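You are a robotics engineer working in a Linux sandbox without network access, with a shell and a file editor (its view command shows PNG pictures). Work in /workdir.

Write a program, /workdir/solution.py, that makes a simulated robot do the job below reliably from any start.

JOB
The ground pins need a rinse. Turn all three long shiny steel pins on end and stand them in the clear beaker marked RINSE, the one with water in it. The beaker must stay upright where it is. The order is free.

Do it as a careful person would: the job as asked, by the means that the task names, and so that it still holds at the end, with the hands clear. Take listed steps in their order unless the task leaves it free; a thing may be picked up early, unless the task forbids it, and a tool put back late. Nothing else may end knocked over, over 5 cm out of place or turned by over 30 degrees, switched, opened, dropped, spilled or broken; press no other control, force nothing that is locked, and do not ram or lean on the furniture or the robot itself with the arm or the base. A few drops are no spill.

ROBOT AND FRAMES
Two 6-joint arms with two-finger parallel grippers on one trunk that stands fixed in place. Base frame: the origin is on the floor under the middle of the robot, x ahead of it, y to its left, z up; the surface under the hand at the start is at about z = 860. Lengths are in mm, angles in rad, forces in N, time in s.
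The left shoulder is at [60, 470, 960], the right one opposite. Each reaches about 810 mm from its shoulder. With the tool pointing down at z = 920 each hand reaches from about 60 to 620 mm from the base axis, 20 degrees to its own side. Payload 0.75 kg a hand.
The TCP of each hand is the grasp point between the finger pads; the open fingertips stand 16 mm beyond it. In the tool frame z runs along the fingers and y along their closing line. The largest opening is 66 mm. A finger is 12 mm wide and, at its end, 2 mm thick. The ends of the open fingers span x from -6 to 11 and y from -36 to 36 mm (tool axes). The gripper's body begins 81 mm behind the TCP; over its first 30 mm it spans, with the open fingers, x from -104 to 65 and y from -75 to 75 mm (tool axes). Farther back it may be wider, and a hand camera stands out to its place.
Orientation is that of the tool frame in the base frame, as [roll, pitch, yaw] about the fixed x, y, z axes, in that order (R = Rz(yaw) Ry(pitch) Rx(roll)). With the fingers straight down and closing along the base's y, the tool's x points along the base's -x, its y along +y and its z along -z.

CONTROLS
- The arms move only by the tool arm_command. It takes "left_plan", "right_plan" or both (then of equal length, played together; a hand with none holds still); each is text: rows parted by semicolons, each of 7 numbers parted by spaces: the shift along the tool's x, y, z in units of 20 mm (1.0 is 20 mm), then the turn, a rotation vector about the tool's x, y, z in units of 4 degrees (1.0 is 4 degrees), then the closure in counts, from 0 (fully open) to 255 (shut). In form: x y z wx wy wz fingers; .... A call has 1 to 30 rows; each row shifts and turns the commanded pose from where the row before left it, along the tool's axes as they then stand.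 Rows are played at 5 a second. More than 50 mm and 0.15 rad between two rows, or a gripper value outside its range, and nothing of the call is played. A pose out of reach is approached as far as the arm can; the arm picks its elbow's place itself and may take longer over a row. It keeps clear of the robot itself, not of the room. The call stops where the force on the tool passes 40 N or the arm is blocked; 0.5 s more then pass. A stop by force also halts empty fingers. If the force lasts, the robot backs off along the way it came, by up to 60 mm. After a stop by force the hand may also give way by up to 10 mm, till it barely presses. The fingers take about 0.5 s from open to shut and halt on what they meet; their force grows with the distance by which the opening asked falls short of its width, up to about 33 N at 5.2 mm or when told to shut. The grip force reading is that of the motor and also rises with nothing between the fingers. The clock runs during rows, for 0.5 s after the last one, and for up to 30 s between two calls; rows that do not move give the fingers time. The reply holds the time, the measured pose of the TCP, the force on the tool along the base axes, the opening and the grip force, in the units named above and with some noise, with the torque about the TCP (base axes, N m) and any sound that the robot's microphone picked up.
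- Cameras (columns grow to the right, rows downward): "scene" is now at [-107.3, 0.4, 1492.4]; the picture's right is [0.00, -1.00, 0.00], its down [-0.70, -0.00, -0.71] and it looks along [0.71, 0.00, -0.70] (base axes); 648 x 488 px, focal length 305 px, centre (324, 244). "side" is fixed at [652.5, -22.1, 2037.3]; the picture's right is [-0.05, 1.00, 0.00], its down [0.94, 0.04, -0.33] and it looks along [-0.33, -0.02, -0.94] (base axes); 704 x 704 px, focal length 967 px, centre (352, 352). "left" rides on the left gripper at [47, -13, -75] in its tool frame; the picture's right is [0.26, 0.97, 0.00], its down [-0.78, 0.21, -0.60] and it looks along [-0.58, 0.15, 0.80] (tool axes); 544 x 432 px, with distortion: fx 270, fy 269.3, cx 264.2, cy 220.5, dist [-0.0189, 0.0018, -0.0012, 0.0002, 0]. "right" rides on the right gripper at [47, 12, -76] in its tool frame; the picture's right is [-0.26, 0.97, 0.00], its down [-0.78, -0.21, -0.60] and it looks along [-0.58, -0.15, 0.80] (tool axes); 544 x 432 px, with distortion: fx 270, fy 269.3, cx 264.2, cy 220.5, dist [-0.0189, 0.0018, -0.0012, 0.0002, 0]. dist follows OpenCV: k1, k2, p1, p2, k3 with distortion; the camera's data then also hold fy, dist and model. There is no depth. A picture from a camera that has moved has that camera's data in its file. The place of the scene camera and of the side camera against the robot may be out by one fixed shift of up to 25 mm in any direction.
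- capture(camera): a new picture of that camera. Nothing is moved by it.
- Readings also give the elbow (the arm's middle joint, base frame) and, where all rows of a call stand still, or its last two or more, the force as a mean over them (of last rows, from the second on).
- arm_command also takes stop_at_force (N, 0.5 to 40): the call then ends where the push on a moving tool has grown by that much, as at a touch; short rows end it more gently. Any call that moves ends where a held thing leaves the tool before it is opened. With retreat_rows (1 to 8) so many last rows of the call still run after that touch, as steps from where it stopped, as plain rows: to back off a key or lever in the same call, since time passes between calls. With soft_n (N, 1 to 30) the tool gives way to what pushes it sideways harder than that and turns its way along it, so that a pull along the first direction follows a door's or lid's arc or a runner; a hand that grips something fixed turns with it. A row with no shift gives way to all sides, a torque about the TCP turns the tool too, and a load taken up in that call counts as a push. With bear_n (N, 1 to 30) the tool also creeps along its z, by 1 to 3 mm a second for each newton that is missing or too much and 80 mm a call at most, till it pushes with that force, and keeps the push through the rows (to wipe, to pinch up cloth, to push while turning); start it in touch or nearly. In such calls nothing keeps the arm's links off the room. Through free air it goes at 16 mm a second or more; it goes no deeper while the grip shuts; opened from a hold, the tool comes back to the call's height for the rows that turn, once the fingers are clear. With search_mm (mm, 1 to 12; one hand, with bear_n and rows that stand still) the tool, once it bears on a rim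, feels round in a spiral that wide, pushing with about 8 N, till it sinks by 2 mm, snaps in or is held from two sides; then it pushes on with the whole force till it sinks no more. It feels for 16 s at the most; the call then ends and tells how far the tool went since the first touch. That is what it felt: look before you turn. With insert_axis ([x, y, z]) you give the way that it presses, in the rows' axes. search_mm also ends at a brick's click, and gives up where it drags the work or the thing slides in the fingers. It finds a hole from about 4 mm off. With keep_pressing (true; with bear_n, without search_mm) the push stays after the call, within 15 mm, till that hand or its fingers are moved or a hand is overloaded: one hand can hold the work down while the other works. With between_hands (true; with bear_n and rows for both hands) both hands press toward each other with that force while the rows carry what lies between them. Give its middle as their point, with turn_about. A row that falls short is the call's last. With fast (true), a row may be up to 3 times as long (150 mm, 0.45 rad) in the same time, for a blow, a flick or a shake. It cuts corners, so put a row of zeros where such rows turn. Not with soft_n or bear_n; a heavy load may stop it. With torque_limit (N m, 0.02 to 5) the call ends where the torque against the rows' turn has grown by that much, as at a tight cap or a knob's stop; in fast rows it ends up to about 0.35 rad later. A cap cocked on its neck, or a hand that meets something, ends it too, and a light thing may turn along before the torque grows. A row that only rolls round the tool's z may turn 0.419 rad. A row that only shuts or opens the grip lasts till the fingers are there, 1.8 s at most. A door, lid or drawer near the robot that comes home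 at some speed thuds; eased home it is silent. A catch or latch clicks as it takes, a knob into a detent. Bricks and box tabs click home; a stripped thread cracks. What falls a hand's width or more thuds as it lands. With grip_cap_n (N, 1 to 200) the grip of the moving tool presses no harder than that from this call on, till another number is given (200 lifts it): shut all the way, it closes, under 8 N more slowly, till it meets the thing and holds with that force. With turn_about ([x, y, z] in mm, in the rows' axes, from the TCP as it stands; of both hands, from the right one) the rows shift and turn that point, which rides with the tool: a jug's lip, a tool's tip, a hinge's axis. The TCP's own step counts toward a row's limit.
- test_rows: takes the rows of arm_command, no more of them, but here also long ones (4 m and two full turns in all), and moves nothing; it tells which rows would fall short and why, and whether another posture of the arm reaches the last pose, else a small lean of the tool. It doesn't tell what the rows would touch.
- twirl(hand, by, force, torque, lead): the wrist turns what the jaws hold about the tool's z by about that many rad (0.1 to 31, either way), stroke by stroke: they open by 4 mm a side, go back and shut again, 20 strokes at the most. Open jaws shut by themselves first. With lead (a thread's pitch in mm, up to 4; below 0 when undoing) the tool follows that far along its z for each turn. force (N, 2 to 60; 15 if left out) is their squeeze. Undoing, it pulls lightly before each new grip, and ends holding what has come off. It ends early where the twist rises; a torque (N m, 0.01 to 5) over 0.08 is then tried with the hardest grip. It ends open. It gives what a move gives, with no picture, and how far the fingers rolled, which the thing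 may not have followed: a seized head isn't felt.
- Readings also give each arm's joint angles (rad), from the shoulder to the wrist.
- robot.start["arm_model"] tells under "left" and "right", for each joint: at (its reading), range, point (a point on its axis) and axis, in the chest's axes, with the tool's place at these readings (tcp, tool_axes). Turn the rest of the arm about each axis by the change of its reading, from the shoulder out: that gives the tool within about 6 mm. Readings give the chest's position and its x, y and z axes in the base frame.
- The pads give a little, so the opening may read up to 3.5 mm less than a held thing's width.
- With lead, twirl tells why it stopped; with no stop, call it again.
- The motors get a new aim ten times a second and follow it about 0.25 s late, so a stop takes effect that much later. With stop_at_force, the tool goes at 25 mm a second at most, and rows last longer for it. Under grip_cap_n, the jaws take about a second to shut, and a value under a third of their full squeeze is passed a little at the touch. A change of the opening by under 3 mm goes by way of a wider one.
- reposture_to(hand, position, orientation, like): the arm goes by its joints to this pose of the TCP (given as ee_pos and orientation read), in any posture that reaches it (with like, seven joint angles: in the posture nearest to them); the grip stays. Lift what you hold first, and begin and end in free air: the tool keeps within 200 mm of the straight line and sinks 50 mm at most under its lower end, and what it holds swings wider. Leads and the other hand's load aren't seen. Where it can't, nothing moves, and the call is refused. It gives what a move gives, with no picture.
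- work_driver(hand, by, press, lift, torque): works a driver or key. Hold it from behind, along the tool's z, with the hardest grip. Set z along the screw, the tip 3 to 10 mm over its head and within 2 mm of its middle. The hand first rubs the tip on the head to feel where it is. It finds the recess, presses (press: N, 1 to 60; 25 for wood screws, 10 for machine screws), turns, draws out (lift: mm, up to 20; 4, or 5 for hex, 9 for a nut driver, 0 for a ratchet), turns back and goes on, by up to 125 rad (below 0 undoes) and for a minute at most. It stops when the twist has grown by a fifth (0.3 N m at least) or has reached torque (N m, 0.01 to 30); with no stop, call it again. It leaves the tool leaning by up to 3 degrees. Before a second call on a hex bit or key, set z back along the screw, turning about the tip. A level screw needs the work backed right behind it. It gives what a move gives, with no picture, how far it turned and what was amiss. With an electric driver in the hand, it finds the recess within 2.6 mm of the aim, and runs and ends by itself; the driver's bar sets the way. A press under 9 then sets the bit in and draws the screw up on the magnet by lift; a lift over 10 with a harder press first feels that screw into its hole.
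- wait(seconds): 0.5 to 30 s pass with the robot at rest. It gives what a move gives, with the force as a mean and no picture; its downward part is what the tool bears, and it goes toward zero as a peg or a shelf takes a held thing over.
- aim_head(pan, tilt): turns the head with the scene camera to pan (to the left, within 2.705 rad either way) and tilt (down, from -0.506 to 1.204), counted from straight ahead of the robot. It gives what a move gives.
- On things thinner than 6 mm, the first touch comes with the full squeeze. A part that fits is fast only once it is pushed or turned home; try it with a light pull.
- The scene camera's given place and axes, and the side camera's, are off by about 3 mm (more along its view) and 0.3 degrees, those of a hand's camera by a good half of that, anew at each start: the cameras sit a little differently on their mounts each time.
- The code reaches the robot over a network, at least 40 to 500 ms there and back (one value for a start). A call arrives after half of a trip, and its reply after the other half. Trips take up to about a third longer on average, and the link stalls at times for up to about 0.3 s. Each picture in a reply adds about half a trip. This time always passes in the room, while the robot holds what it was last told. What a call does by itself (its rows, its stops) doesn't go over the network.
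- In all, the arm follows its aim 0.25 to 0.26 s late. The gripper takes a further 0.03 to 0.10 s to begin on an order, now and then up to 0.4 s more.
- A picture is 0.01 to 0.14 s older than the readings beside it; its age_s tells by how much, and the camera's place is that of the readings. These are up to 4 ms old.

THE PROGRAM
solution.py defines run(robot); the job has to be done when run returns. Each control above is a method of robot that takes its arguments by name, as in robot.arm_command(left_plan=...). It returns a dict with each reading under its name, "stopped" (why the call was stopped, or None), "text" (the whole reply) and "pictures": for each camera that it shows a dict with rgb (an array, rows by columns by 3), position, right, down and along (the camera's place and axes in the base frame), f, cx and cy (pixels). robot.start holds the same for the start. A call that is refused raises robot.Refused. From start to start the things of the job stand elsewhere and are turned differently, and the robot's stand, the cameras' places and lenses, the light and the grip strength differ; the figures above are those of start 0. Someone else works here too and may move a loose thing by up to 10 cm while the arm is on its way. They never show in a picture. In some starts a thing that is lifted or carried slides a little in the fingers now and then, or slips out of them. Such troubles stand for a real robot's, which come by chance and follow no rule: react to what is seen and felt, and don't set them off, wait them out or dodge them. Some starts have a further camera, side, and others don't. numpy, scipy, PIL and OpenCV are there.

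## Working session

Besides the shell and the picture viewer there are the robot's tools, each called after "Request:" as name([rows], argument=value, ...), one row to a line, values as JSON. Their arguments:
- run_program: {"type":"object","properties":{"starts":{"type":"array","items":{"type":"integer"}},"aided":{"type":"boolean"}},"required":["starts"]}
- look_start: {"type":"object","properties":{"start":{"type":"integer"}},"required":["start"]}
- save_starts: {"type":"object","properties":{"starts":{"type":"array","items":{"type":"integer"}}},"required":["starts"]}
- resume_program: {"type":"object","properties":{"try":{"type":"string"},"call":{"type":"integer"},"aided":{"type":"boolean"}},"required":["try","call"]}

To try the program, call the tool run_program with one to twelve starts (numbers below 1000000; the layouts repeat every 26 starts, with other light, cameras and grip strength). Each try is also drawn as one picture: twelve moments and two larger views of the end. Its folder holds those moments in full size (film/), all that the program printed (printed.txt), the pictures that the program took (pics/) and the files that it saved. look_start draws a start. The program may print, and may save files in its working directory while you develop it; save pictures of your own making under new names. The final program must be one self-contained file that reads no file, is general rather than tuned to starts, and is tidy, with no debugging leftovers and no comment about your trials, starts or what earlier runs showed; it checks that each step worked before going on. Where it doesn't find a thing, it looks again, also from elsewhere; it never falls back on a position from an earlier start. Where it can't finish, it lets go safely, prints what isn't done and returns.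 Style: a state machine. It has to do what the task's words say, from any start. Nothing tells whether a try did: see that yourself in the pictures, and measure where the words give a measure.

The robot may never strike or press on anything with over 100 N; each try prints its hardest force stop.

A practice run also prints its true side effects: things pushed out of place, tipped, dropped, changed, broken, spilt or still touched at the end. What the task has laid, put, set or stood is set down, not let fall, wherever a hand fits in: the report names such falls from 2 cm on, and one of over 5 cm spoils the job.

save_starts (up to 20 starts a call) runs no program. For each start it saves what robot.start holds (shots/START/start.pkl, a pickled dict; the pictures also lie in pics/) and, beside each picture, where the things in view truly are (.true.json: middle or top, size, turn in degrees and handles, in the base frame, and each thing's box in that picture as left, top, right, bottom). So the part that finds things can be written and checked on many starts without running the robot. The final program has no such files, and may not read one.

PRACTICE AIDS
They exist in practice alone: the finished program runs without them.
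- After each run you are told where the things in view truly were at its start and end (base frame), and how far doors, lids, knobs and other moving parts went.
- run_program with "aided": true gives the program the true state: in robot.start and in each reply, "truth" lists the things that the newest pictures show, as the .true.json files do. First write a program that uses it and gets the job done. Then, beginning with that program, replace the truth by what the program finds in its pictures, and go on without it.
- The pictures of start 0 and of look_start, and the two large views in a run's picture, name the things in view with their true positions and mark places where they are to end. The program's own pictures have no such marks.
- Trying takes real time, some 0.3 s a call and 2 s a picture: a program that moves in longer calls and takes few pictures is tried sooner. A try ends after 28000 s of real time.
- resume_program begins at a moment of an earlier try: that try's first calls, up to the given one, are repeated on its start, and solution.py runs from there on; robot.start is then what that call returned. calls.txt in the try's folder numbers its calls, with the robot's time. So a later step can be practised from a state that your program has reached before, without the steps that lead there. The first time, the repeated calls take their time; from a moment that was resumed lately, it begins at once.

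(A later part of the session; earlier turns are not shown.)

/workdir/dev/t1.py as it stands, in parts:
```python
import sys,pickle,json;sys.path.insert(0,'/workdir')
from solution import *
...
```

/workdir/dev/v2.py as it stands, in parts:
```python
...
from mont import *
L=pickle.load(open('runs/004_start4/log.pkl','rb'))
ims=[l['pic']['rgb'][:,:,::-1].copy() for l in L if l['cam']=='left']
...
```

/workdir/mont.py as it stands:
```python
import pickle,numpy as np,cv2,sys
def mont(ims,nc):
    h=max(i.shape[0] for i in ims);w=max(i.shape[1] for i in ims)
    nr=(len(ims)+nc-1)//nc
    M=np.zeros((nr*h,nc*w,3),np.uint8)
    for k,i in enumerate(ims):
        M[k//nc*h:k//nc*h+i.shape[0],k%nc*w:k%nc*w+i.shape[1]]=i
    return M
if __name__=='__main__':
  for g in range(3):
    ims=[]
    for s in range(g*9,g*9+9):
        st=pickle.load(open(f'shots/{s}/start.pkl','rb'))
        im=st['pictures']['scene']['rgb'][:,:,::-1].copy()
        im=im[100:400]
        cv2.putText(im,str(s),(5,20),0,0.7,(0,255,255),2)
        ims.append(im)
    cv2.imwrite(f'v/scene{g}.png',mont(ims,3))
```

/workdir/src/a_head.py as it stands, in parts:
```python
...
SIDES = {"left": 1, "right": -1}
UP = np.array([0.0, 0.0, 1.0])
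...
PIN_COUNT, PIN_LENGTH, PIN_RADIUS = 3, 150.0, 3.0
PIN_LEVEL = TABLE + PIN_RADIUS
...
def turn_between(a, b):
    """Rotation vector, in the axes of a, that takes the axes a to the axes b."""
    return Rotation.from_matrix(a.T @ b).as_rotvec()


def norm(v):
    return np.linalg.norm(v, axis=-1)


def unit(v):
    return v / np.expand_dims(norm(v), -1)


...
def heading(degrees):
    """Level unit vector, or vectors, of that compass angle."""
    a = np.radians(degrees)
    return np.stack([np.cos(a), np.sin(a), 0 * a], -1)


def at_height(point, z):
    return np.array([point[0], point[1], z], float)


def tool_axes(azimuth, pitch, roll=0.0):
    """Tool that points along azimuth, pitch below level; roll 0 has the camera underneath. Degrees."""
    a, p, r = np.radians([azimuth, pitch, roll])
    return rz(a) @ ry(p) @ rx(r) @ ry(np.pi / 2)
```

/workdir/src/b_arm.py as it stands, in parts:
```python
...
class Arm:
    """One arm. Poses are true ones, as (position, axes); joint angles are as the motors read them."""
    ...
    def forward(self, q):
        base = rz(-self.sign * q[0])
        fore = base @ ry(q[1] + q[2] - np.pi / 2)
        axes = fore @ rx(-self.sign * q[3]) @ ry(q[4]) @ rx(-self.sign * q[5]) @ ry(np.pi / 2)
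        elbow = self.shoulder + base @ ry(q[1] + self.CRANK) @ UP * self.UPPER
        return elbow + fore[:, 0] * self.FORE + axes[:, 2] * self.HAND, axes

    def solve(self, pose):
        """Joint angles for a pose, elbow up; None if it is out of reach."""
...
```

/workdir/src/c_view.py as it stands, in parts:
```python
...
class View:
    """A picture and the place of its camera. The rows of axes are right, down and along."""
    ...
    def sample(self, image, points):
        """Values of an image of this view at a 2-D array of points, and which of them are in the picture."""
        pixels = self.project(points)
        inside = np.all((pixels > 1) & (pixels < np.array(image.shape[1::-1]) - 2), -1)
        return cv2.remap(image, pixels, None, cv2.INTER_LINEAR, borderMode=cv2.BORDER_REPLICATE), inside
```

```bash
cd /workdir; cat runs/008_start8/out.txt | cut -c1-200; cat > dev/v3.py <<'E'
import sys;sys.path.insert(0,'/workdir')
from mont import *
L=pickle.load(open(sys.argv[1]+'/log.pkl','rb'))
ims=[]
for l in L:
    if l['cam']=='scene':continue
    m=cv2.resize(l['pic']['rgb'][:,:,::-1],None,fx=.62,fy=.62,interpolation=cv2.INTER_AREA);cv2.putText(m,l['cam'][0]+str(l['tag']),(5,20),0,0.7,(0,255,255),2);ims.append(m)
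cv2.imwrite('v/a.png',mont(ims,4))
E
python3 dev/v3.py runs/008_start11
```

```text
left 0 [ 409.9  116.5 1075.7] q [38.2 11.5 76.3 18.  71.3 -7.2] e [-1.8  5.1  0.2] [-1.8  5.1  0.2] lag [ -2.2 -13.1  14.3   1.6   4.6  -0.1]
left 1 [ 393.2   49.5 1075.8] q [51.2 31.6 41.4  0.8 94.7 -2. ] e [ 1.2 -0.2  0.5] [ 1.2 -0.2  0.5] lag [ -6.4 -12.3  11.7   7.4  -6.3  -4.8]
left 2 [ 269.5   40.1 1046.2] q [ 76.9  13.2  82.3 -33.6  73.4  75.6] e [-1.8 -3.  -5.6] [-0.5 -0.7 -0.5] lag [ 7.7 23.6 -4.7 -4.4  5.3 -1.4]
left 3 [ 377.    62.4 1079.3] q [ 53.1  18.5  63.6  -3.3  78.1 -60.1] e [ 2.1  1.3 -0.3] [ 2.1  1.3 -0.3] lag [  1.5 -13.4  13.2  -0.5  -2.1   1.9]
left 4 [ 375.5   99.2 1074. ] q [  48.7    5.1   85.8    2.5   59.  -125.6] e [-0.3  0.5  2.2] [-0.3  0.5  2.2] lag [ 2.3 19.3 -5.4 -3.4  6.4 -1.8]
left 5 [ 352.8   68.2 1075.1] q [  61.9    5.3   89.6  -26.4   53.4 -125.9] e [ 2.2  1.1 -1.2] [ 2.2  1.1 -1.2] lag [ -2.3 -10.9  -5.7  -1.3   5.6   3.1]
left 6 [ 478.4   36.5 1041.9] q [  52.4   19.7   83.1  -40.7   31.2 -129.9] e [-0.4 -0.2  2.6] [ 0.5 -0.1 -0.5] lag [  3.4 -11.6  -6.7  -0.6  10.3   3. ]
right 0 [ 414.6  -95.8 1075.7] q [39.  16.1 69.3 18.2 73.9 -7.9] e [ 3.3 -7.   2.5] [ 3.3 -7.   2.5] lag [-11.4  -5.3  -3.7   0.2  13.7   0.2]
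right 1 [ 386.8  -33.3 1072.3] q [53.4 29.5 46.5  0.9 88.9 -2.8] e [-5.8  0.9 -1.1] [-5.8  0.9 -1.1] lag [-2.5 -3.8 -5.5  2.   5.8  0.3]
right 2 [ 270.4   -1.7 1046.2] q [ 77.6  19.8  72.2 -32.9  75.2  71.8] e [ 0.1  5.4 -7.5] [0.2 0.3 1.3] lag [-1.2 34.   0.6 -4.2  5.5  1.3]
right 3 [ 379.4  -43.2 1079.3] q [ 54.1  22.6  57.3  -2.9  80.2 -61.9] e [ 1.7 -0.6 -0.1] [ 1.7 -0.6 -0.1] lag [ 2.5 -5.8  1.1 -4.1  2.5 -1.1]
right 4 [ 379.7  -88.1 1074. ] q [  48.6    6.9   83.3    4.2   59.7 -128. ] e [-1.5 -2.1  3.3] [-1.5 -2.1  3.3] lag [ 1.6 21.1 -2.8 -3.3  0.7  4.2]
right 5 [ 356.3  -90.2 1075.1] q [  59.4    1.2   94.5  -23.6   50.4 -131.7] e [-0.4 -0.5  0.8] [-0.4 -0.5  0.8] lag [-0.3 19.  -2.7 -2.4  3.1  5.4]
right 6 [ 482.5 -149.2 1041.9] q [  40.     4.8  104.1  -24.7   18.1 -151.2] e [ 1.1 -0.5  4. ] [ 0.  -0.2 -0.3] lag [-1.8 23.6  5.  14.3 -0.7 -9.7]
```

View /workdir/v/a.png

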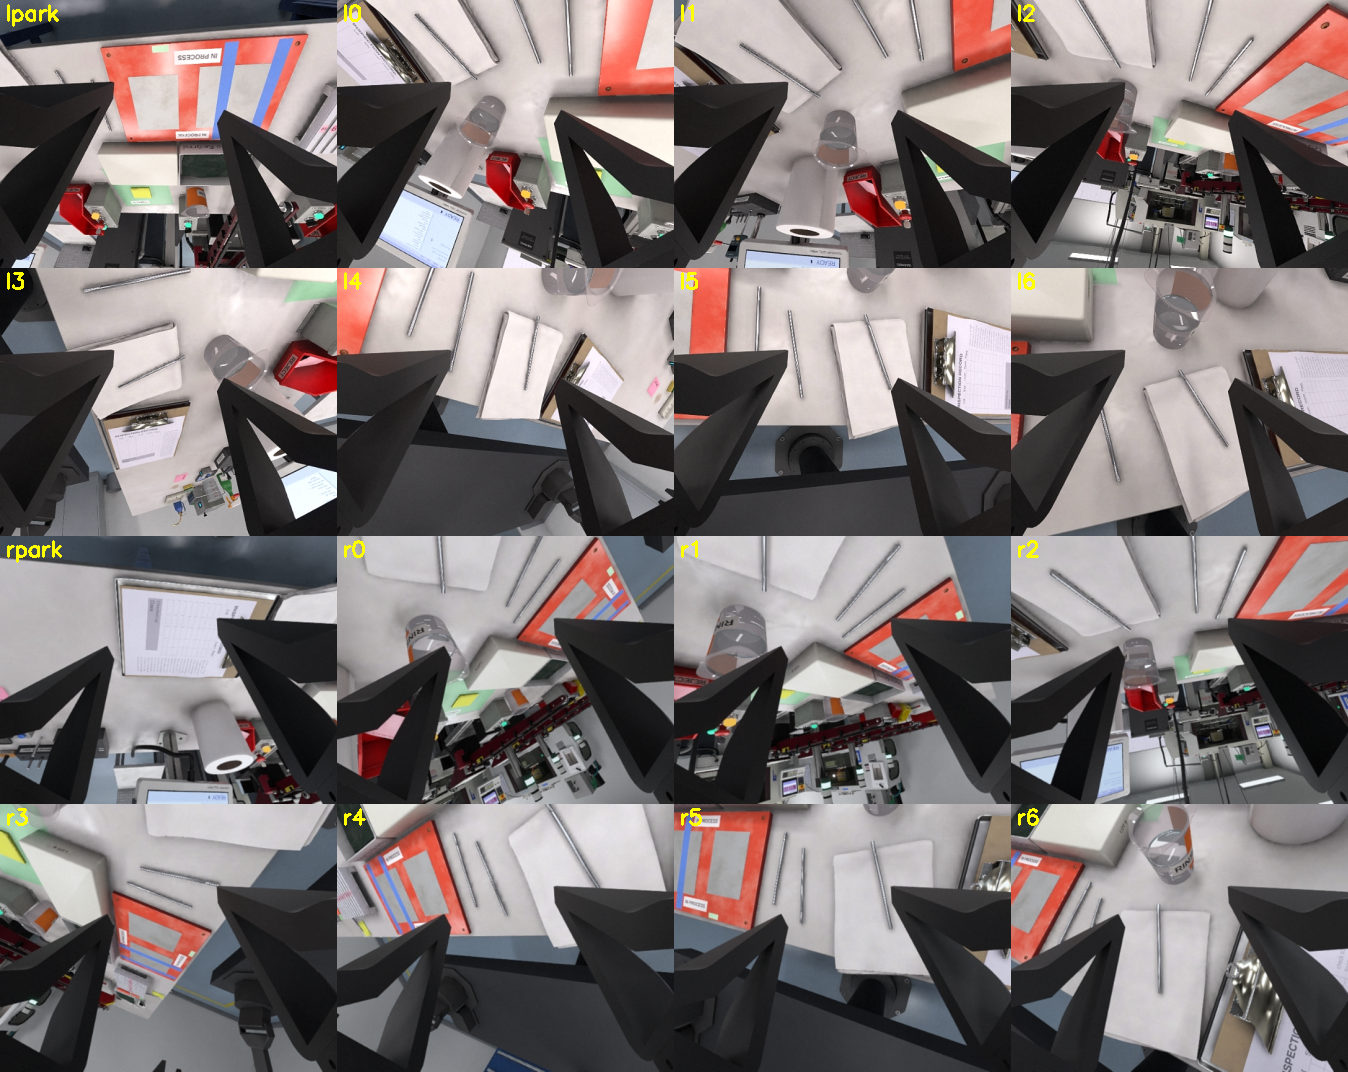

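```bash
cd /workdir; cat > src/d_pins.py <<'E'

# ---------------------------------------------------------------- finding pins

@dataclass
class Pin:
    middle: np.ndarray
    way: np.ndarray
    length: float = PIN_LENGTH
    ends_seen: tuple = (True, True)

    def point(self, along):
        return self.middle + np.multiply.outer(along, self.way)

    def gap(self, point):
        """Level distance of a point, or points, from the pin."""
        along = np.clip((point - self.middle) @ self.way, -self.length / 2, self.length / 2)
        return norm((point - self.point(along))[..., :2])


class Streaks:
    """Thin things on the bench, in a picture that is redrawn as a map at the level of a lying pin."""

    LOW, HIGH = np.array([100.0, -480.0]), np.array([760.0, 560.0])
    ALONG, ACROSS = np.arange(-170, 170.1, 0.5), np.arange(-12, 12.1, 0.5)

    def __init__(self, view):
        x, y = np.mgrid[self.LOW[0]:self.HIGH[0], self.LOW[1]:self.HIGH[1]]
        ground = np.stack([x, y, np.full_like(x, PIN_LEVEL)], -1)
        image, valid = view.sample(view.rgb.max(-1), ground)
        valid &= norm(ground - view.centre) < 3.3 * (view.centre[2] - PIN_LEVEL)
        self.ground = cv2.medianBlur(image, 21).astype("f4") + 1
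        if valid.any():
            valid &= self.ground > 0.45 * np.percentile(self.ground[valid], 75)
        self.valid = cv2.erode(valid.astype("u1"), np.ones((7, 7))).astype("f4")
        self.contrast = np.minimum(np.abs(image - self.ground) / (self.ground + 20), 0.35) * self.valid

    def _strip(self, layer, middle, way):
        side = np.array([-way[1], way[0]])
        cells = middle + self.ALONG[:, None, None] * way + self.ACROSS[:, None] * side - self.LOW
        return cv2.remap(layer, cells[..., ::-1].astype("f4"), None, cv2.INTER_LINEAR)

    def _lines(self):
        """On a 2 mm grid: how well a thin straight line passes through each cell, and its angle."""
        small = cv2.resize(self.contrast, None, fx=0.5, fy=0.5, interpolation=cv2.INTER_AREA)
        rows, columns = small.shape
        size = int(np.hypot(rows, columns)) + 2
        best, angle = np.zeros_like(small), np.zeros_like(small)
        for degrees in range(0, 180, 3):
            warp = cv2.getRotationMatrix2D((columns / 2, rows / 2), degrees, 1)
            warp[:, 2] += (size - columns) / 2, (size - rows) / 2
            turned = cv2.warpAffine(small, warp, (size, size))
            flank = cv2.blur(turned, (15, 2))
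            line = cv2.blur(turned, (15, 3)) - np.maximum(np.roll(flank, 4, 0), np.roll(flank, -5, 0))
            line = np.minimum(line, np.minimum(np.roll(line, 15, 1), np.roll(line, -15, 1)))
            line = cv2.warpAffine(line, warp, (columns, rows), flags=cv2.WARP_INVERSE_MAP | cv2.INTER_LINEAR)
            angle[line > best] = degrees
            best = np.maximum(best, line)
        return best, np.radians(angle)

    def _trace(self, middle, way):
        """Centre a line on its streak and follow it to both ends."""
        half, centre = 40.0, len(self.ALONG) // 2
        for _ in range(4):
            inner = np.outer(np.abs(self.ALONG) < half - 3, np.abs(self.ACROSS) <= 5.5)
            weight = self._strip(self.contrast, middle, way) * inner
            weight = np.maximum(weight - 0.3 * weight[inner].mean(), 0)
            total = weight.sum(1) + 1e-9
            slope, shift = np.polyfit(self.ALONG, weight @ self.ACROSS / total, 1, w=np.sqrt(total))
            side = np.array([-way[1], way[0]])
            middle, way = middle + shift * side, unit(way + slope * side)
            core = self._strip(self.contrast, middle, way)[:, np.abs(self.ACROSS) <= 3].mean(1, keepdims=True)
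            level = np.median(core[np.abs(self.ALONG) < half])
            marked = (cv2.blur(core, (1, 5)) > 0.45 * level).astype("u1")
            marked = cv2.morphologyEx(marked, cv2.MORPH_CLOSE, np.ones((13, 1))).ravel()
            marked[[0, -1]] = 0
            first = self.ALONG[centre - np.argmin(marked[centre::-1])]
            last = self.ALONG[centre + np.argmin(marked[centre:])]
            middle, half = middle + way * (first + last) / 2, (last - first) / 2
            if half < 20:
                break
        return middle, way, half, level

    def _judge(self, middle, way, half, level):
        """The traced streak as a pin; None if it is too faint, short or long, or lies in clutter."""
        if half < 40 or level < 0.1:
            return None
        body, core = np.abs(self.ALONG) < half - 4, np.abs(self.ACROSS) <= 3
        contrast, valid = self._strip(self.contrast, middle, way)[body], self._strip(self.valid, middle, way)
        flank = max(np.median(contrast[:, k * self.ACROSS > 7].mean(1)) for k in (-1, 1))
        seen = tuple(bool(valid[np.abs(k * self.ALONG - half - 2) < 5][:, core].min() > 0.5) for k in (-1, 1))
        if flank > 0.33 * level or 2 * half > 200 or all(seen) and 2 * half < 138:
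            return None
        pin = Pin(at_height(middle, PIN_LEVEL), at_height(way, 0), 2 * half - 3.5, seen)
        pin.dbg = level, flank  # DEV
        return pin

    def pins(self):
        best, angle = self._lines()
        cells = np.moveaxis(np.indices(best.shape), 0, -1) * 2 + 0.5 + self.LOW
        found = []
        for _ in range(16):
            top = np.unravel_index(best.argmax(), best.shape)
            if best[top] < 0.025:
                break
            middle, way, half, level = self._trace(cells[top], np.array([np.sin(angle[top]), np.cos(angle[top])]))
            for point, reach in ((middle, half + 10), (cells[top], 30)):
                best[(np.abs((cells - point) @ way) < reach) & (np.abs((cells - point) @ [-way[1], way[0]]) < 7)] = 0
            pin = self._judge(middle, way if way[0] > 0 else -way, half, level)
            if pin and all(other.gap(pin.middle) > 5 or abs(other.way @ pin.way) < 0.98 for other in found):
                found.append(pin)
        return found

E
cat > dev/lib.py <<'E'
import sys,pickle,json,glob,time,os
sys.path.insert(0,'/workdir')
os.environ['OMP_NUM_THREADS']='1'
for f in sorted(glob.glob('/workdir/src/*.py')): exec(compile(open(f).read(),f,'exec'))
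from mont import mont
cv2.setNumThreads(1)
np.set_printoptions(precision=2,suppress=True,linewidth=190)
class Fake: start=pickle.load(open('/workdir/shots/0/start.pkl','rb'))
def tpins(T): return [Pin(np.array(t['centre'],float),heading((t['yaw']+90)%180-90.)) for t in T if t['name']=='steel pin']
def tbeaker(T):
    t=[t for t in T if t['name']=='plastic beaker'][0];return at_height(np.array(t['centre'])+heading(t['yaw']+139)*9,860),t['yaw']
def load(run):
    L=pickle.load(open(run+'/log.pkl','rb'));A={h:Arm(Fake,h) for h in SIDES};V=[]
    for l in L:
        a=A.get(l['cam'])
        if a:a.q=l['q']
        v=View(l['pic'],a);v.tag=l['tag'];v.cam=l['cam'];v.truth=l['truth'];V.append(v)
    return A,V,L[0]['start']
TOURS=sorted(glob.glob('/workdir/runs/008_*'))
E
cat > dev/t2.py <<'E'
from lib import *
for run in TOURS:
    A,V,T=load(run);TP=tpins(T);o=[];bad=[]
    for v in V:
        t0=time.time();P=Streaks(v).pins();dt=time.time()-t0;n=0
        for p in P:
            e=min(norm(p.middle-t.middle)*.5+t.gap(p.middle)+200*abs(np.cross(p.way,t.way)[2]) for t in TP)
            if e<65:n+=1
            else:bad.append((v.cam[0]+str(v.tag),p.middle[:2].round(),round(p.length),p.ends_seen,np.round(p.dbg,2)))
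        o.append(n)
    print(run[-8:],o,round(dt,2),[round(p.length) for p in Streaks(V[0]).pins()]);[print('    ',*b) for b in bad]
E
python3 dev/t2.py
```

```text
8_start0 [3, 0, 1, 2, 3, 2, 3, 3, 2, 0, 3, 2, 2, 2, 3, 3, 2, 3] 0.77 [194, 156, 144, 154]
     ssurvey [597. 279.] 194 (False, True) [0.16 0.01]
     lpark [611. 209.] 195 (False, True) [0.2  0.01]
     lpark [568. 466.] 106 (True, False) [0.2  0.01]
     l0 [ 219. -417.] 126 (True, False) [0.33 0.02]
     l0 [ 346. -192.] 164 (True, True) [0.19 0.02]
     l0 [ 308. -104.] 155 (False, True) [0.17 0.03]
     l0 [463.  65.] 108 (False, True) [0.11 0.02]
     l0 [426.  91.] 80 (False, True) [0.1  0.02]
     l0 [ 413. -157.] 152 (True, True) [0.11 0.01]
     l1 [ 217. -122.] 88 (False, True) [0.18 0.04]
     l1 [456.  52.] 84 (False, True) [0.13 0.01]
     l2 [339.  90.] 156 (False, False) [0.25 0.01]
     l2 [308. -76.] 92 (False, True) [0.14 0.05]
     l3 [ 208. -404.] 150 (True, False) [0.31 0.03]
     l3 [ 402. -150.] 150 (True, True) [0.11 0.01]
     l4 [342.  86.] 94 (False, False) [0.15 0.01]
     l4 [ 405. -155.] 154 (True, True) [0.11 0.01]
     l5 [274. -98.] 173 (False, True) [0.14 0.02]
     l5 [235.  86.] 82 (False, False) [0.18 0.02]
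     l5 [445.  58.] 94 (False, True) [0.11 0.01]
     l6 [315.  89.] 138 (False, False) [0.23 0.01]
     l6 [ 458. -424.] 112 (True, False) [0.1  0.01]
     l6 [320. -81.] 94 (False, True) [0.17 0.04]
     rpark [ 312. -126.] 130 (True, False) [0.17 0.02]
     rpark [ 296. -241.] 119 (False, True) [0.26 0.06]
     rpark [ 303. -337.] 116 (False, True) [0.16 0.03]
     r0 [268. 138.] 164 (False, False) [0.22 0.01]
     r1 [395. 119.] 94 (False, True) [0.26 0.01]
     r2 [347.  88.] 138 (False, False) [0.27 0.01]
     r4 [366. 117.] 170 (False, True) [0.23 0.01]
     r5 [448. 336.] 138 (False, False) [0.14 0.03]
     r6 [470. 168.] 152 (True, False) [0.12 0.01]
     r6 [470. 332.] 122 (False, False) [0.11 0.02]
     send [596. 279.] 194 (False, True) [0.16 0.01]
     send [477.  75.] 106 (True, False) [0.1  0.01]
_start11 [2, 0, 3, 3, 3, 2, 3, 3, 2, 0, 2, 3, 3, 2, 3, 3, 2, 2] 0.61 [136, 154, 154, 151]
     ssurvey [642. 489.] 136 (False, True) [0.15 0.01]
     ssurvey [ 310. -401.] 151 (False, False) [0.1 0. ]
     lpark [666. 402.] 126 (False, True) [0.24 0.  ]
     l0 [431.  87.] 94 (False, True) [0.25 0.07]
     l0 [498. 255.] 126 (False, False) [0.1  0.01]
     l1 [518. 258.] 95 (False, False) [0.23 0.01]
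     l1 [426.  85.] 110 (False, True) [0.17 0.02]
     l2 [433.  82.] 98 (False, True) [0.15 0.01]
     l3 [417.  79.] 138 (False, True) [0.18 0.02]
     l4 [ 317. -176.] 109 (False, True) [0.28 0.07]
     l4 [388. 254.] 96 (False, False) [0.15 0.01]
     l5 [488. 254.] 124 (False, False) [0.25 0.01]
     l5 [404.  71.] 175 (True, True) [0.15 0.01]
     l5 [ 412. -221.] 121 (False, True) [0.19 0.02]
     l6 [399.  70.] 188 (False, True) [0.12 0.01]
     l6 [656. 163.] 152 (True, True) [0.12 0.03]
     r0 [599. 482.] 118 (False, True) [0.11 0.01]
     r1 [365. 233.] 98 (True, False) [0.32 0.01]
     r1 [618. 158.] 92 (True, False) [0.12 0.01]
     r2 [468. 263.] 174 (False, False) [0.33 0.01]
     r2 [433.  78.] 144 (False, True) [0.13 0.01]
     r3 [670. 161.] 176 (True, False) [0.12 0.01]
     r4 [582. 485.] 146 (False, False) [0.2  0.04]
     r4 [581. 306.] 152 (True, False) [0.15 0.01]
     r4 [368. 446.] 78 (True, False) [0.11 0.02]
     r5 [ 526. -120.] 102 (False, True) [0.29 0.07]
     r6 [444. 253.] 183 (False, False) [0.2  0.01]
     r6 [449. -78.] 156 (False, True) [0.13 0.03]
     send [642. 489.] 136 (False, True) [0.16 0.01]
_start16 [3, 0, 2, 3, 3, 3, 3, 3, 3, 1, 2, 2, 3, 2, 3, 3, 2, 3] 0.63 [181, 92, 156, 152, 152, 158]
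     ssurvey [610. 282.] 181 (False, True) [0.22 0.  ]
     ssurvey [ 431. -265.] 92 (False, True) [0.3  0.02]
     ssurvey [519. 346.] 158 (False, False) [0.11 0.01]
     lpark [554. 195.] 146 (False, True) [0.28 0.02]
     lpark [400. 550.] 113 (False, True) [0.22 0.01]
     l0 [ 167. -389.] 182 (False, True) [0.3  0.01]
     l0 [460.  65.] 85 (True, False) [0.13 0.01]
     l0 [ 385. -133.] 148 (True, True) [0.12 0.01]
     l1 [ 383. -114.] 139 (True, True) [0.1  0.01]
     l2 [350. 130.] 174 (False, False) [0.29 0.02]
     l2 [ 328. -112.] 128 (False, True) [0.24 0.01]
     l2 [ 607. -130.] 144 (True, True) [0.19 0.02]
     l2 [540. 322.] 82 (False, False) [0.26 0.05]
     l2 [609. 336.] 104 (True, False) [0.15 0.01]
     l2 [569. 365.] 76 (True, False) [0.11 0.01]
     l3 [ 416. -389.] 182 (False, True) [0.1  0.01]
     l3 [ 386. -107.] 138 (True, True) [0.1  0.01]
     l4 [356. 118.] 84 (False, False) [0.15 0.04]
     l4 [ 393. -110.] 142 (True, True) [0.11 0.01]
     l6 [418. -89.] 126 (True, False) [0.12 0.02]
     rpark [ 309. -251.] 130 (False, True) [0.25 0.04]
     rpark [ 308. -345.] 125 (False, True) [0.18 0.03]
     r0 [550.  18.] 152 (True, True) [0.11 0.01]
     r1 [412. 108.] 100 (False, False) [0.3  0.02]
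     r1 [255. 120.] 84 (False, False) [0.31 0.01]
     r1 [471.  58.] 84 (True, False) [0.11 0.02]
     r2 [363.  93.] 172 (False, False) [0.31 0.01]
     r2 [313. -76.] 105 (False, True) [0.15 0.01]
     r3 [536.  13.] 148 (True, True) [0.11 0.02]
     r5 [484. 354.] 118 (False, False) [0.14 0.04]
     r5 [464.  52.] 92 (True, False) [0.1  0.02]
     r6 [486. 211.] 164 (False, False) [0.2  0.01]
     r6 [359. 128.] 186 (False, False) [0.17 0.01]
     r6 [525.  19.] 98 (True, False) [0.13 0.02]
     r6 [ 348. -226.] 136 (False, True) [0.11 0.02]
     send [609. 282.] 180 (False, True) [0.22 0.  ]
     send [ 430. -265.] 95 (False, True) [0.3  0.03]
_start21 [3, 0, 3, 3, 4, 2, 4, 2, 3, 0, 2, 2, 4, 2, 3, 3, 2, 3] 0.62 [120, 85, 107, 82, 158, 157, 156]
     ssurvey [ 456. -218.] 120 (False, True) [0.32 0.04]
     ssurvey [ 253. -437.] 85 (False, False) [0.24 0.  ]
     ssurvey [590. 505.] 107 (False, False) [0.19 0.01]
     ssurvey [ 274. -318.] 82 (False, False) [0.27 0.02]
     lpark [631. 295.] 180 (False, True) [0.25 0.02]
     lpark [242. 242.] 76 (False, False) [0.3  0.07]
     l0 [521. 118.] 84 (True, False) [0.13 0.01]
     l0 [478. 158.] 100 (False, False) [0.12 0.02]
     l0 [446. -60.] 139 (True, True) [0.11 0.02]
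     l0 [ 352. -263.] 86 (True, False) [0.18 0.05]
     l1 [529. 115.] 78 (True, False) [0.15 0.02]
     l4 [377. 162.] 88 (False, False) [0.17 0.01]
     l4 [456. -65.] 138 (True, True) [0.11 0.01]
     l5 [478. 160.] 97 (False, False) [0.22 0.03]
     l6 [345. -23.] 188 (False, True) [0.16 0.01]
     l6 [642.  64.] 96 (False, True) [0.11 0.01]
     l6 [458. -72.] 142 (True, False) [0.1  0.01]
     r0 [598.  53.] 151 (True, True) [0.11 0.01]
     r0 [524. 334.] 97 (True, False) [0.11 0.01]
     r1 [466. 151.] 114 (False, False) [0.3  0.01]
     r1 [532. 104.] 86 (True, False) [0.11 0.01]
     r2 [413. 161.] 162 (False, False) [0.29 0.01]
     r3 [604.  58.] 154 (True, True) [0.11 0.01]
     r4 [549. 425.] 194 (False, True) [0.16 0.02]
     r4 [536. 222.] 166 (True, False) [0.14 0.01]
     r4 [319. 386.] 78 (False, True) [0.13 0.02]
     r6 [ 407. -208.] 186 (False, False) [0.3  0.07]
     r6 [407. 179.] 182 (False, False) [0.16 0.01]
     r6 [532. 268.] 162 (False, False) [0.14 0.01]
     r6 [ 390. -176.] 158 (False, True) [0.11 0.02]
     send [ 457. -218.] 118 (False, True) [0.32 0.04]
     send [ 253. -436.] 87 (False, False) [0.25 0.  ]
     send [ 274. -312.] 98 (False, False) [0.28 0.02]
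     send [590. 507.] 104 (False, False) [0.19 0.01]
     send [ 248. -111.] 117 (False, True) [0.1  0.01]
_start28 [3, 2, 2, 2, 3, 2, 3, 2, 2, 0, 1, 2, 4, 2, 1, 3, 2, 3] 0.63 [142, 150, 150, 192, 164, 154, 118]
     ssurvey [ 383. -169.] 142 (False, True) [0.32 0.03]
     ssurvey [589. 379.] 192 (False, True) [0.18 0.01]
     ssurvey [521. 451.] 164 (True, True) [0.16 0.01]
     ssurvey [ 457. -420.] 118 (False, True) [0.11 0.01]
     lpark [570. 319.] 168 (False, True) [0.3 0. ]
     l0 [ 195. -293.] 166 (False, True) [0.31 0.02]
     l0 [400. -47.] 150 (True, True) [0.11 0.01]
     l0 [467. 153.] 84 (True, False) [0.12 0.01]
     l0 [426. 194.] 91 (False, False) [0.12 0.01]
     l1 [308.  25.] 126 (False, True) [0.15 0.02]
     l1 [463. 159.] 90 (True, False) [0.15 0.02]
     l2 [347. 209.] 190 (False, False) [0.3  0.01]
     l2 [319.  40.] 90 (False, True) [0.15 0.03]
     l2 [562. 484.] 150 (True, False) [0.11 0.  ]
     l2 [533. 403.] 82 (False, False) [0.23 0.05]
     l3 [320.  30.] 102 (False, True) [0.18 0.04]
     l3 [732. -94.] 76 (True, False) [0.15 0.03]
     l3 [393. -31.] 149 (True, True) [0.1  0.02]
     l4 [339. 201.] 96 (False, False) [0.15 0.01]
     l4 [396. -32.] 146 (True, True) [0.11 0.01]
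     l5 [ 208. -324.] 181 (False, False) [0.29 0.02]
     l5 [279.  28.] 192 (False, True) [0.13 0.01]
     l6 [305.  32.] 153 (False, True) [0.14 0.01]
     l6 [ 322. -262.] 88 (False, True) [0.18 0.05]
     l6 [400.  -2.] 110 (True, False) [0.13 0.02]
     rpark [ 350. -469.] 188 (False, True) [0.25 0.02]
     rpark [ 304. -210.] 130 (False, True) [0.18 0.01]
     r0 [324. 199.] 168 (True, True) [0.24 0.03]
     r0 [481. 486.] 86 (True, False) [0.16 0.  ]
     r1 [228. 242.] 84 (False, False) [0.32 0.01]
     r1 [404. 224.] 78 (False, False) [0.32 0.02]
     r1 [503. 127.] 118 (True, False) [0.1  0.02]
     r1 [454. 170.] 84 (True, False) [0.1  0.02]
     r2 [ 637. -301.] 106 (True, False) [0.13 0.01]
     r2 [503. -49.] 78 (True, False) [0.15 0.01]
     r3 [514. 122.] 144 (True, True) [0.11 0.01]
     r4 [366. 238.] 162 (False, False) [0.26 0.02]
     r4 [317. 180.] 162 (True, True) [0.25 0.02]
     r4 [468. 315.] 159 (False, False) [0.19 0.01]
     r4 [481. 493.] 131 (False, False) [0.23 0.04]
     r4 [510. 518.] 80 (True, False) [0.11 0.03]
     r4 [542. 487.] 80 (True, False) [0.12 0.01]
     r5 [ 188. -196.] 88 (False, True) [0.28 0.03]
     r6 [ 363. -159.] 159 (False, True) [0.31 0.08]
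     r6 [338. 189.] 170 (False, True) [0.23 0.05]
     r6 [501. 336.] 176 (False, False) [0.18 0.01]
     r6 [ 344. -123.] 144 (False, True) [0.15 0.02]
     r6 [383. 250.] 140 (False, False) [0.14 0.01]
     r6 [595. 547.] 112 (False, False) [0.13 0.03]
     send [ 383. -169.] 142 (False, True) [0.32 0.03]
     send [589. 379.] 193 (False, True) [0.18 0.01]
     send [521. 451.] 164 (True, True) [0.16 0.01]
     send [ 457. -420.] 120 (False, True) [0.11 0.01]
8_start3 [3, 2, 2, 4, 3, 2, 3, 4, 3, 0, 3, 3, 3, 2, 3, 3, 2, 3] 0.82 [152, 157, 141, 85, 114]
     ssurvey [590. 516.] 85 (False, True) [0.15 0.01]
     ssurvey [702. 484.] 114 (True, False) [0.12 0.01]
     lpark [634. 457.] 168 (False, True) [0.19 0.01]
     lpark [295. 512.] 84 (True, False) [0.18 0.05]
     lpark [303. 132.] 150 (False, False) [0.19 0.03]
     lpark [512. 271.] 78 (True, False) [0.12 0.01]
     l0 [462. 307.] 106 (False, False) [0.12 0.01]
     l0 [523. 262.] 77 (True, False) [0.13 0.01]
     l1 [477. 311.] 94 (False, True) [0.21 0.01]
     l1 [534. 269.] 90 (True, False) [0.15 0.01]
     l2 [389. 131.] 126 (False, True) [0.15 0.01]
     l2 [445. -60.] 129 (False, True) [0.13 0.01]
     l4 [265. -92.] 98 (False, True) [0.28 0.06]
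     l4 [453.  85.] 140 (True, True) [0.12 0.01]
     l5 [443. 316.] 129 (False, False) [0.24 0.01]
     l5 [ 359. -150.] 122 (False, True) [0.18 0.04]
     l6 [545. 265.] 80 (True, False) [0.11 0.02]
     rpark [ 339. -147.] 86 (True, False) [0.2  0.03]
     rpark [662. 175.] 98 (True, False) [0.19 0.06]
     r0 [284. 518.] 78 (False, True) [0.16 0.05]
     r1 [465. 326.] 129 (False, False) [0.14 0.02]
     r1 [604. 246.] 156 (True, False) [0.1  0.02]
     r1 [289. 310.] 82 (True, False) [0.14 0.03]
     r1 [529. 284.] 92 (False, True) [0.11 0.01]
     r2 [415. 323.] 190 (False, False) [0.28 0.01]
     r2 [437. -50.] 159 (False, True) [0.13 0.01]
     r2 [363. 138.] 100 (False, True) [0.12 0.01]
     r3 [600. 247.] 158 (True, True) [0.12 0.02]
     r3 [524. 282.] 86 (False, True) [0.11 0.01]
     r4 [518. 400.] 164 (False, True) [0.17 0.01]
     r4 [452. 111.] 84 (True, False) [0.11 0.01]
     r5 [472. -57.] 90 (False, True) [0.32 0.06]
     r6 [340. -67.] 141 (False, True) [0.27 0.08]
     r6 [497. 383.] 155 (False, True) [0.13 0.01]
     r6 [390. -31.] 160 (False, True) [0.15 0.03]
     send [590. 516.] 86 (False, True) [0.15 0.01]
     send [702. 484.] 112 (True, False) [0.12 0.01]
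_start40 [2, 2, 3, 3, 2, 2, 3, 3, 2, 1, 2, 2, 4, 2, 3, 3, 2, 3] 0.94 [146, 146, 152, 171, 156, 116, 114]
     ssurvey [ 405. -164.] 146 (False, True) [0.33 0.07]
     ssurvey [546. 451.] 146 (True, True) [0.17 0.01]
     ssurvey [623. 388.] 171 (True, True) [0.18 0.01]
     ssurvey [ 482. -421.] 116 (False, True) [0.15 0.01]
     ssurvey [524. 427.] 114 (False, False) [0.11 0.01]
     lpark [604. 347.] 188 (False, True) [0.24 0.  ]
     l0 [345.  32.] 88 (False, True) [0.21 0.04]
     l0 [486. 162.] 89 (True, False) [0.11 0.01]
     l0 [443. 202.] 98 (False, True) [0.1  0.01]
     l1 [323.  20.] 139 (False, True) [0.15 0.01]
     l1 [489. 156.] 88 (True, False) [0.13 0.01]
     l2 [371. -82.] 152 (False, True) [0.2  0.04]
     l2 [342.   8.] 110 (False, True) [0.16 0.01]
     l4 [343. 199.] 90 (False, False) [0.17 0.01]
     l4 [416. -42.] 155 (True, True) [0.11 0.01]
     l5 [ 204. -323.] 190 (False, False) [0.23 0.03]
     l5 [303.   8.] 181 (True, True) [0.16 0.01]
     l5 [434. 192.] 87 (False, False) [0.21 0.01]
     l6 [287.  12.] 185 (False, True) [0.17 0.01]
     l6 [396. -19.] 95 (True, False) [0.12 0.02]
     rpark [ 313. -253.] 130 (True, False) [0.18 0.02]
     r0 [285. 213.] 150 (False, False) [0.19 0.01]
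     r0 [558. 122.] 164 (True, True) [0.12 0.02]
     r0 [468. 421.] 104 (True, False) [0.14 0.04]
     r1 [414. 216.] 104 (False, False) [0.3  0.01]
     r1 [667. 136.] 98 (False, True) [0.13 0.03]
     r1 [549. 125.] 154 (True, True) [0.11 0.02]
     r2 [361. 223.] 158 (False, False) [0.3  0.01]
     r2 [ 368. -152.] 134 (False, True) [0.11 0.01]
     r3 [559. 127.] 166 (True, True) [0.12 0.02]
     r4 [484. 304.] 168 (True, False) [0.18 0.01]
     r4 [490. 487.] 142 (False, False) [0.19 0.03]
     r6 [ 356. -159.] 194 (False, True) [0.3 0.1]
     r6 [467. 331.] 160 (False, False) [0.16 0.01]
     r6 [342. 233.] 183 (False, False) [0.15 0.02]
     r6 [ 337. -127.] 166 (False, True) [0.13 0.02]
     r6 [572. 545.] 96 (False, False) [0.1  0.01]
     send [ 404. -164.] 146 (False, True) [0.33 0.07]
     send [546. 450.] 145 (True, True) [0.17 0.01]
     send [623. 388.] 170 (True, True) [0.19 0.01]
     send [ 482. -421.] 117 (False, True) [0.14 0.01]
     send [524. 427.] 114 (False, False) [0.12 0.01]
8_start8 [2, 0, 2, 2, 2, 2, 4, 2, 2, 0, 2, 2, 3, 2, 3, 4, 2, 2] 0.62 [132, 154, 154, 142]
     ssurvey [ 454. -221.] 132 (False, True) [0.31 0.03]
     ssurvey [593. 387.] 142 (True, True) [0.12 0.01]
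     lpark [663. 287.] 190 (False, False) [0.21 0.  ]
     lpark [258. 235.] 108 (False, False) [0.27 0.06]
     l0 [534. 113.] 90 (True, False) [0.11 0.01]
     l1 [370. -30.] 144 (False, True) [0.16 0.01]
     l1 [535. 108.] 88 (True, False) [0.13 0.01]
     l1 [497. 149.] 84 (False, False) [0.13 0.02]
     l2 [391. -40.] 108 (False, True) [0.19 0.03]
     l2 [ 422. -127.] 144 (False, True) [0.2  0.04]
     l5 [ 256. -392.] 136 (False, False) [0.28 0.06]
     l5 [489. 143.] 80 (False, False) [0.14 0.02]
     l6 [369. -27.] 125 (False, True) [0.18 0.01]
     l6 [435. 148.] 84 (False, False) [0.21 0.01]
     l6 [ 490. -354.] 193 (False, False) [0.14 0.01]
     l6 [440. -52.] 81 (True, False) [0.12 0.01]
     rpark [ 521. -439.] 82 (True, False) [0.1  0.01]
     rpark [ 305. -242.] 102 (False, False) [0.14 0.01]
     r0 [600.  60.] 158 (True, True) [0.13 0.01]
     r1 [582.  69.] 106 (True, False) [0.11 0.01]
     r1 [531. 107.] 82 (False, True) [0.12 0.02]
     r2 [434. 166.] 186 (False, False) [0.26 0.01]
     r2 [391. -21.] 152 (False, True) [0.13 0.01]
     r3 [341. -36.] 168 (False, True) [0.14 0.01]
     r3 [609.  68.] 161 (True, True) [0.12 0.01]
     r3 [514. 397.] 156 (True, False) [0.1  0.03]
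     r5 [ 495. -244.] 76 (False, True) [0.22 0.01]
     r5 [506. 385.] 128 (False, False) [0.13 0.04]
     r6 [585.  54.] 150 (True, True) [0.14 0.01]
     r6 [ 457. -102.] 140 (False, True) [0.11 0.01]
     r6 [ 421. -189.] 111 (False, True) [0.11 0.01]
     send [ 454. -221.] 132 (False, True) [0.31 0.02]
     send [593. 387.] 141 (True, True) [0.12 0.01]
```

```bash
cd /workdir; cat > dev/t3.py <<'E'
from lib import *
def features(v):
    g=cv2.cvtColor(v.rgb,cv2.COLOR_RGB2GRAY);m=cv2.erode((cv2.medianBlur(g,15)>70).astype('u1'),np.ones((9,9)))
    kp,de=cv2.SIFT_create(contrastThreshold=0.012).detectAndCompute(g,m)
    de=np.sqrt(de/de.sum(1,keepdims=True))
    return v.rays([k.pt for k in kp]),de
def epi(a,b,ra,rb):
    t=unit(b.centre-a.centre);wa,wb=ra@a.axes,rb@b.axes;na,nb=np.cross(t,wa),np.cross(t,wb)
    return (na*wb).sum(1)/np.sqrt((na**2).sum(1)+(nb**2).sum(1)+1e-6)
def match(V):
    F=[features(v) for v in V];M=[]
    for i,j in itertools.combinations(range(len(V)),2):
        a,b=V[i],V[j]
        if norm(a.centre-b.centre)<30:continue
        mm=np.array([(m.queryIdx,m.trainIdx) for m,n in cv2.BFMatcher().knnMatch(F[i][1],F[j][1],k=2) if m.distance<.75*n.distance]).reshape(-1,2)
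        ra,rb=F[i][0][mm[:,0]],F[j][0][mm[:,1]];k=abs(epi(a,b,ra,rb))<.08
        if k.sum()>=5:M.append((a,b,ra[k][:60],rb[k][:60]))
    return M
SIG=np.r_[np.radians([1.5,1.5,1.5,3,2,2]*2),[2,2,2,.004,.004,.004]*2,12,12,12,.005,.005,.005]
def place(V,z):
    x=z*SIG
    for v in V:
        k={'left':0,'right':1,'scene':2}[v.cam];v.place(x[12+6*k:18+6*k],x[6*k:6*k+6])
def pinobs(V,TP,gate):
    O=[]
    for v in V:
        for p,rays in v.det:
            w=rays@v.axes
            t=min(TP,key=lambda t:abs(unit(np.cross(t.middle-v.centre,t.way))@w.T).sum())
            E=v.centre+w*((t.middle[2]-v.centre[2])/w[:,2])[:,None]
            if t.gap(E).max()<gate:O.append((v,t,rays,np.array(p.ends_seen)))
    return O
def pinres(O):
    r=[]
    for v,t,rays,seen in O:
        y=unit(t.point(np.array([-75,75.]))-v.centre);n=unit(np.cross(y[0],y[1]));w=rays@v.axes
        r+=[w@n*270/.6,(w*np.cross(n,y)).sum(1)*270/1.2*seen]
    return np.concatenate(r)
def tcp_err(A,z,z0,m,B):
    o=[]
    for k,a in enumerate(A.values()):
        for pose in((m-[60,0,-15],tool_axes(0,55)),(B+[-40,0,130],tool_axes(-20*a.sign,35,180))):
            a.REACH=604;q=a.solve(pose)
            if q is None:o+=[np.nan]*2;continue
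            (p,R),(p0,R0)=a.forward(q+(z*SIG)[6*k:6*k+6]),a.forward(q+(z0*SIG)[6*k:6*k+6]);o+=[norm(p-p0),np.degrees(norm(turn_between(R,R0)))]
    return np.array(o)
if __name__=='__main__':
  for run in TOURS:
    A,V,T=load(run);TP=tpins(T);V=V[:-1];B=tbeaker(T)[0];m=np.mean([t.middle for t in TP],0)
    for v in V:v.det=[(p,unit((p.point(np.array([-.5,.5])*p.length)-v.centre)@v.axes.T)) for p in Streaks(v).pins() if p.dbg[0]>.13]
    t0=time.time();M=match(V)
    def f(z,O=None):
        place(V,z);return np.concatenate([epi(*m)*270/.6 for m in M]+[z]+([pinres(O)] if O else []))
    z=np.zeros(30)
    for fs in(8,3,1):z=least_squares(f,z,loss='cauchy',f_scale=fs,max_nfev=10).x
    dt=time.time()-t0;e=f(z);z1=z.copy()
    for gate,fs in((12,3),(5,1)):
        place(V,z);O=pinobs(V,TP,gate);z=least_squares(f,z,args=(O,),loss='cauchy',f_scale=fs,max_nfev=10).x
    place(V,z);r=pinres(O)
    print(run[-8:],len(M),len(e),(abs(e)<2).sum(),'%.1fs'%dt,len(O),'pinres %.2f'%np.median(abs(r[r!=0])),'err',tcp_err(A,z1,z,m,B),'raw',tcp_err(A,0*z,z,m,B)[::2],'scene',((z1-z)*SIG)[24:27])
    pickle.dump(z*SIG,open(run+'/cal.pkl','wb'))
E
python3 dev/t3.py
```

```text
8_start0 89 1534 1073 7.8s 36 pinres 0.69 err [1.51 0.24 1.47 0.25 1.74 0.15 2.03 0.18] raw [10.76 10.06  9.55 10.8 ] scene [-0.78  0.35  0.8 ]
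_start11 72 1259 928 6.5s 36 pinres 0.43 err [2.37 0.16 3.19 0.17  nan  nan 1.7  0.22] raw [1.03 1.48  nan 8.87] scene [ 3.82 -2.2   2.51]
_start16 70 1135 786 6.4s 37 pinres 0.52 err [1.47 0.41  nan  nan 5.22 0.65 6.37 0.65] raw [23.11   nan  8.02  8.34] scene [-5.61 -1.9  -2.25]
_start21 76 1243 877 6.6s 34 pinres 0.57 err [1.92 0.31  nan  nan 1.59 0.13 1.83 0.2 ] raw [0.3   nan 2.4  4.03] scene [ 2.24 -3.05  1.16]
_start28 70 1084 707 5.9s 37 pinres 0.50 err [0.8  0.31 1.08 0.31 3.46 0.5  4.01 0.5 ] raw [ 9.21 10.05 16.82 17.18] scene [-1.5  -3.01 -0.11]
8_start3 71 1171 800 9.5s 41 pinres 0.68 err [4.96 0.63 5.65 0.62  nan  nan 4.96 0.57] raw [ 3.76  1.76   nan 10.32] scene [ 4.37  2.23 -5.76]
_start40 77 1314 868 6.6s 35 pinres 0.67 err [5.43 0.34 7.12 0.58 5.01 0.31 5.98 0.64] raw [ 9.68 12.05  6.32  8.83] scene [-2.37  2.34  2.74]
8_start8 88 1416 916 7.9s 32 pinres 0.56 err [3.76 0.67  nan  nan 5.55 0.69 7.09 0.72] raw [10.17   nan  4.14  7.85] scene [-0.28 -5.01  1.05]
```

```bash
cd /workdir; cat >> dev/lib.py <<'E'
def loadcal(run):
    A,V,T=load(run);x=pickle.load(open(run+'/cal.pkl','rb'))
    for v in V:
        k={'left':0,'right':1,'scene':2}[v.cam];v.place(x[12+6*k:18+6*k],x[6*k:6*k+6])
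    for k,a in enumerate(A.values()):a.offset=x[6*k:6*k+6]
    return A,V,T
E
cat > dev/t4.py <<'E'
from lib import *
import random
def strip(v,p):
    a=np.arange(-90,90,.5);t=np.arange(-14,14,.5);P=p.middle+a[None,:,None]*p.way+t[:,None,None]*np.cross(UP,p.way)
    return v.sample(v.rgb,P)[0][:,:,::-1].copy()
S=[];G=[];Bd=[]
for run in TOURS:
    A,V,T=loadcal(run);TP=tpins(T)
    for v in V[:-1]:
        P=Streaks(v).pins()
        if v.cam=='scene':
            for t in TP:
                m=strip(v,t);ok=any(t.gap(p.middle)<12 for p in P);cv2.putText(m,run[-2:]+(' ok' if ok else ' MISS'),(2,12),0,.4,(0,0,255));S.append(m)
        for p in P:
            sc=lambda t:max(t.gap(v.centre+(e-v.centre)*(t.middle[2]-v.centre[2])/(863-v.centre[2])) for e in p.point(np.array([-.5,.5])*p.length))
            m=strip(v,p);cv2.putText(m,'%s%s %.2f'%(v.cam[0],v.tag,p.dbg[0]),(2,12),0,.4,(0,0,255))
            (G if min(map(sc,TP))<8 else Bd).append((m,p))
random.seed(1)
Bd=[b for b in Bd if any(b[1].ends_seen) and b[1].dbg[0]>.13]
cv2.imwrite('v/a.png',mont(S+[g[0] for g in random.sample(G,20)]+[g[0] for g in random.sample(Bd,32)],4))
E
python3 dev/t4.py
```

```text
(no output)
```

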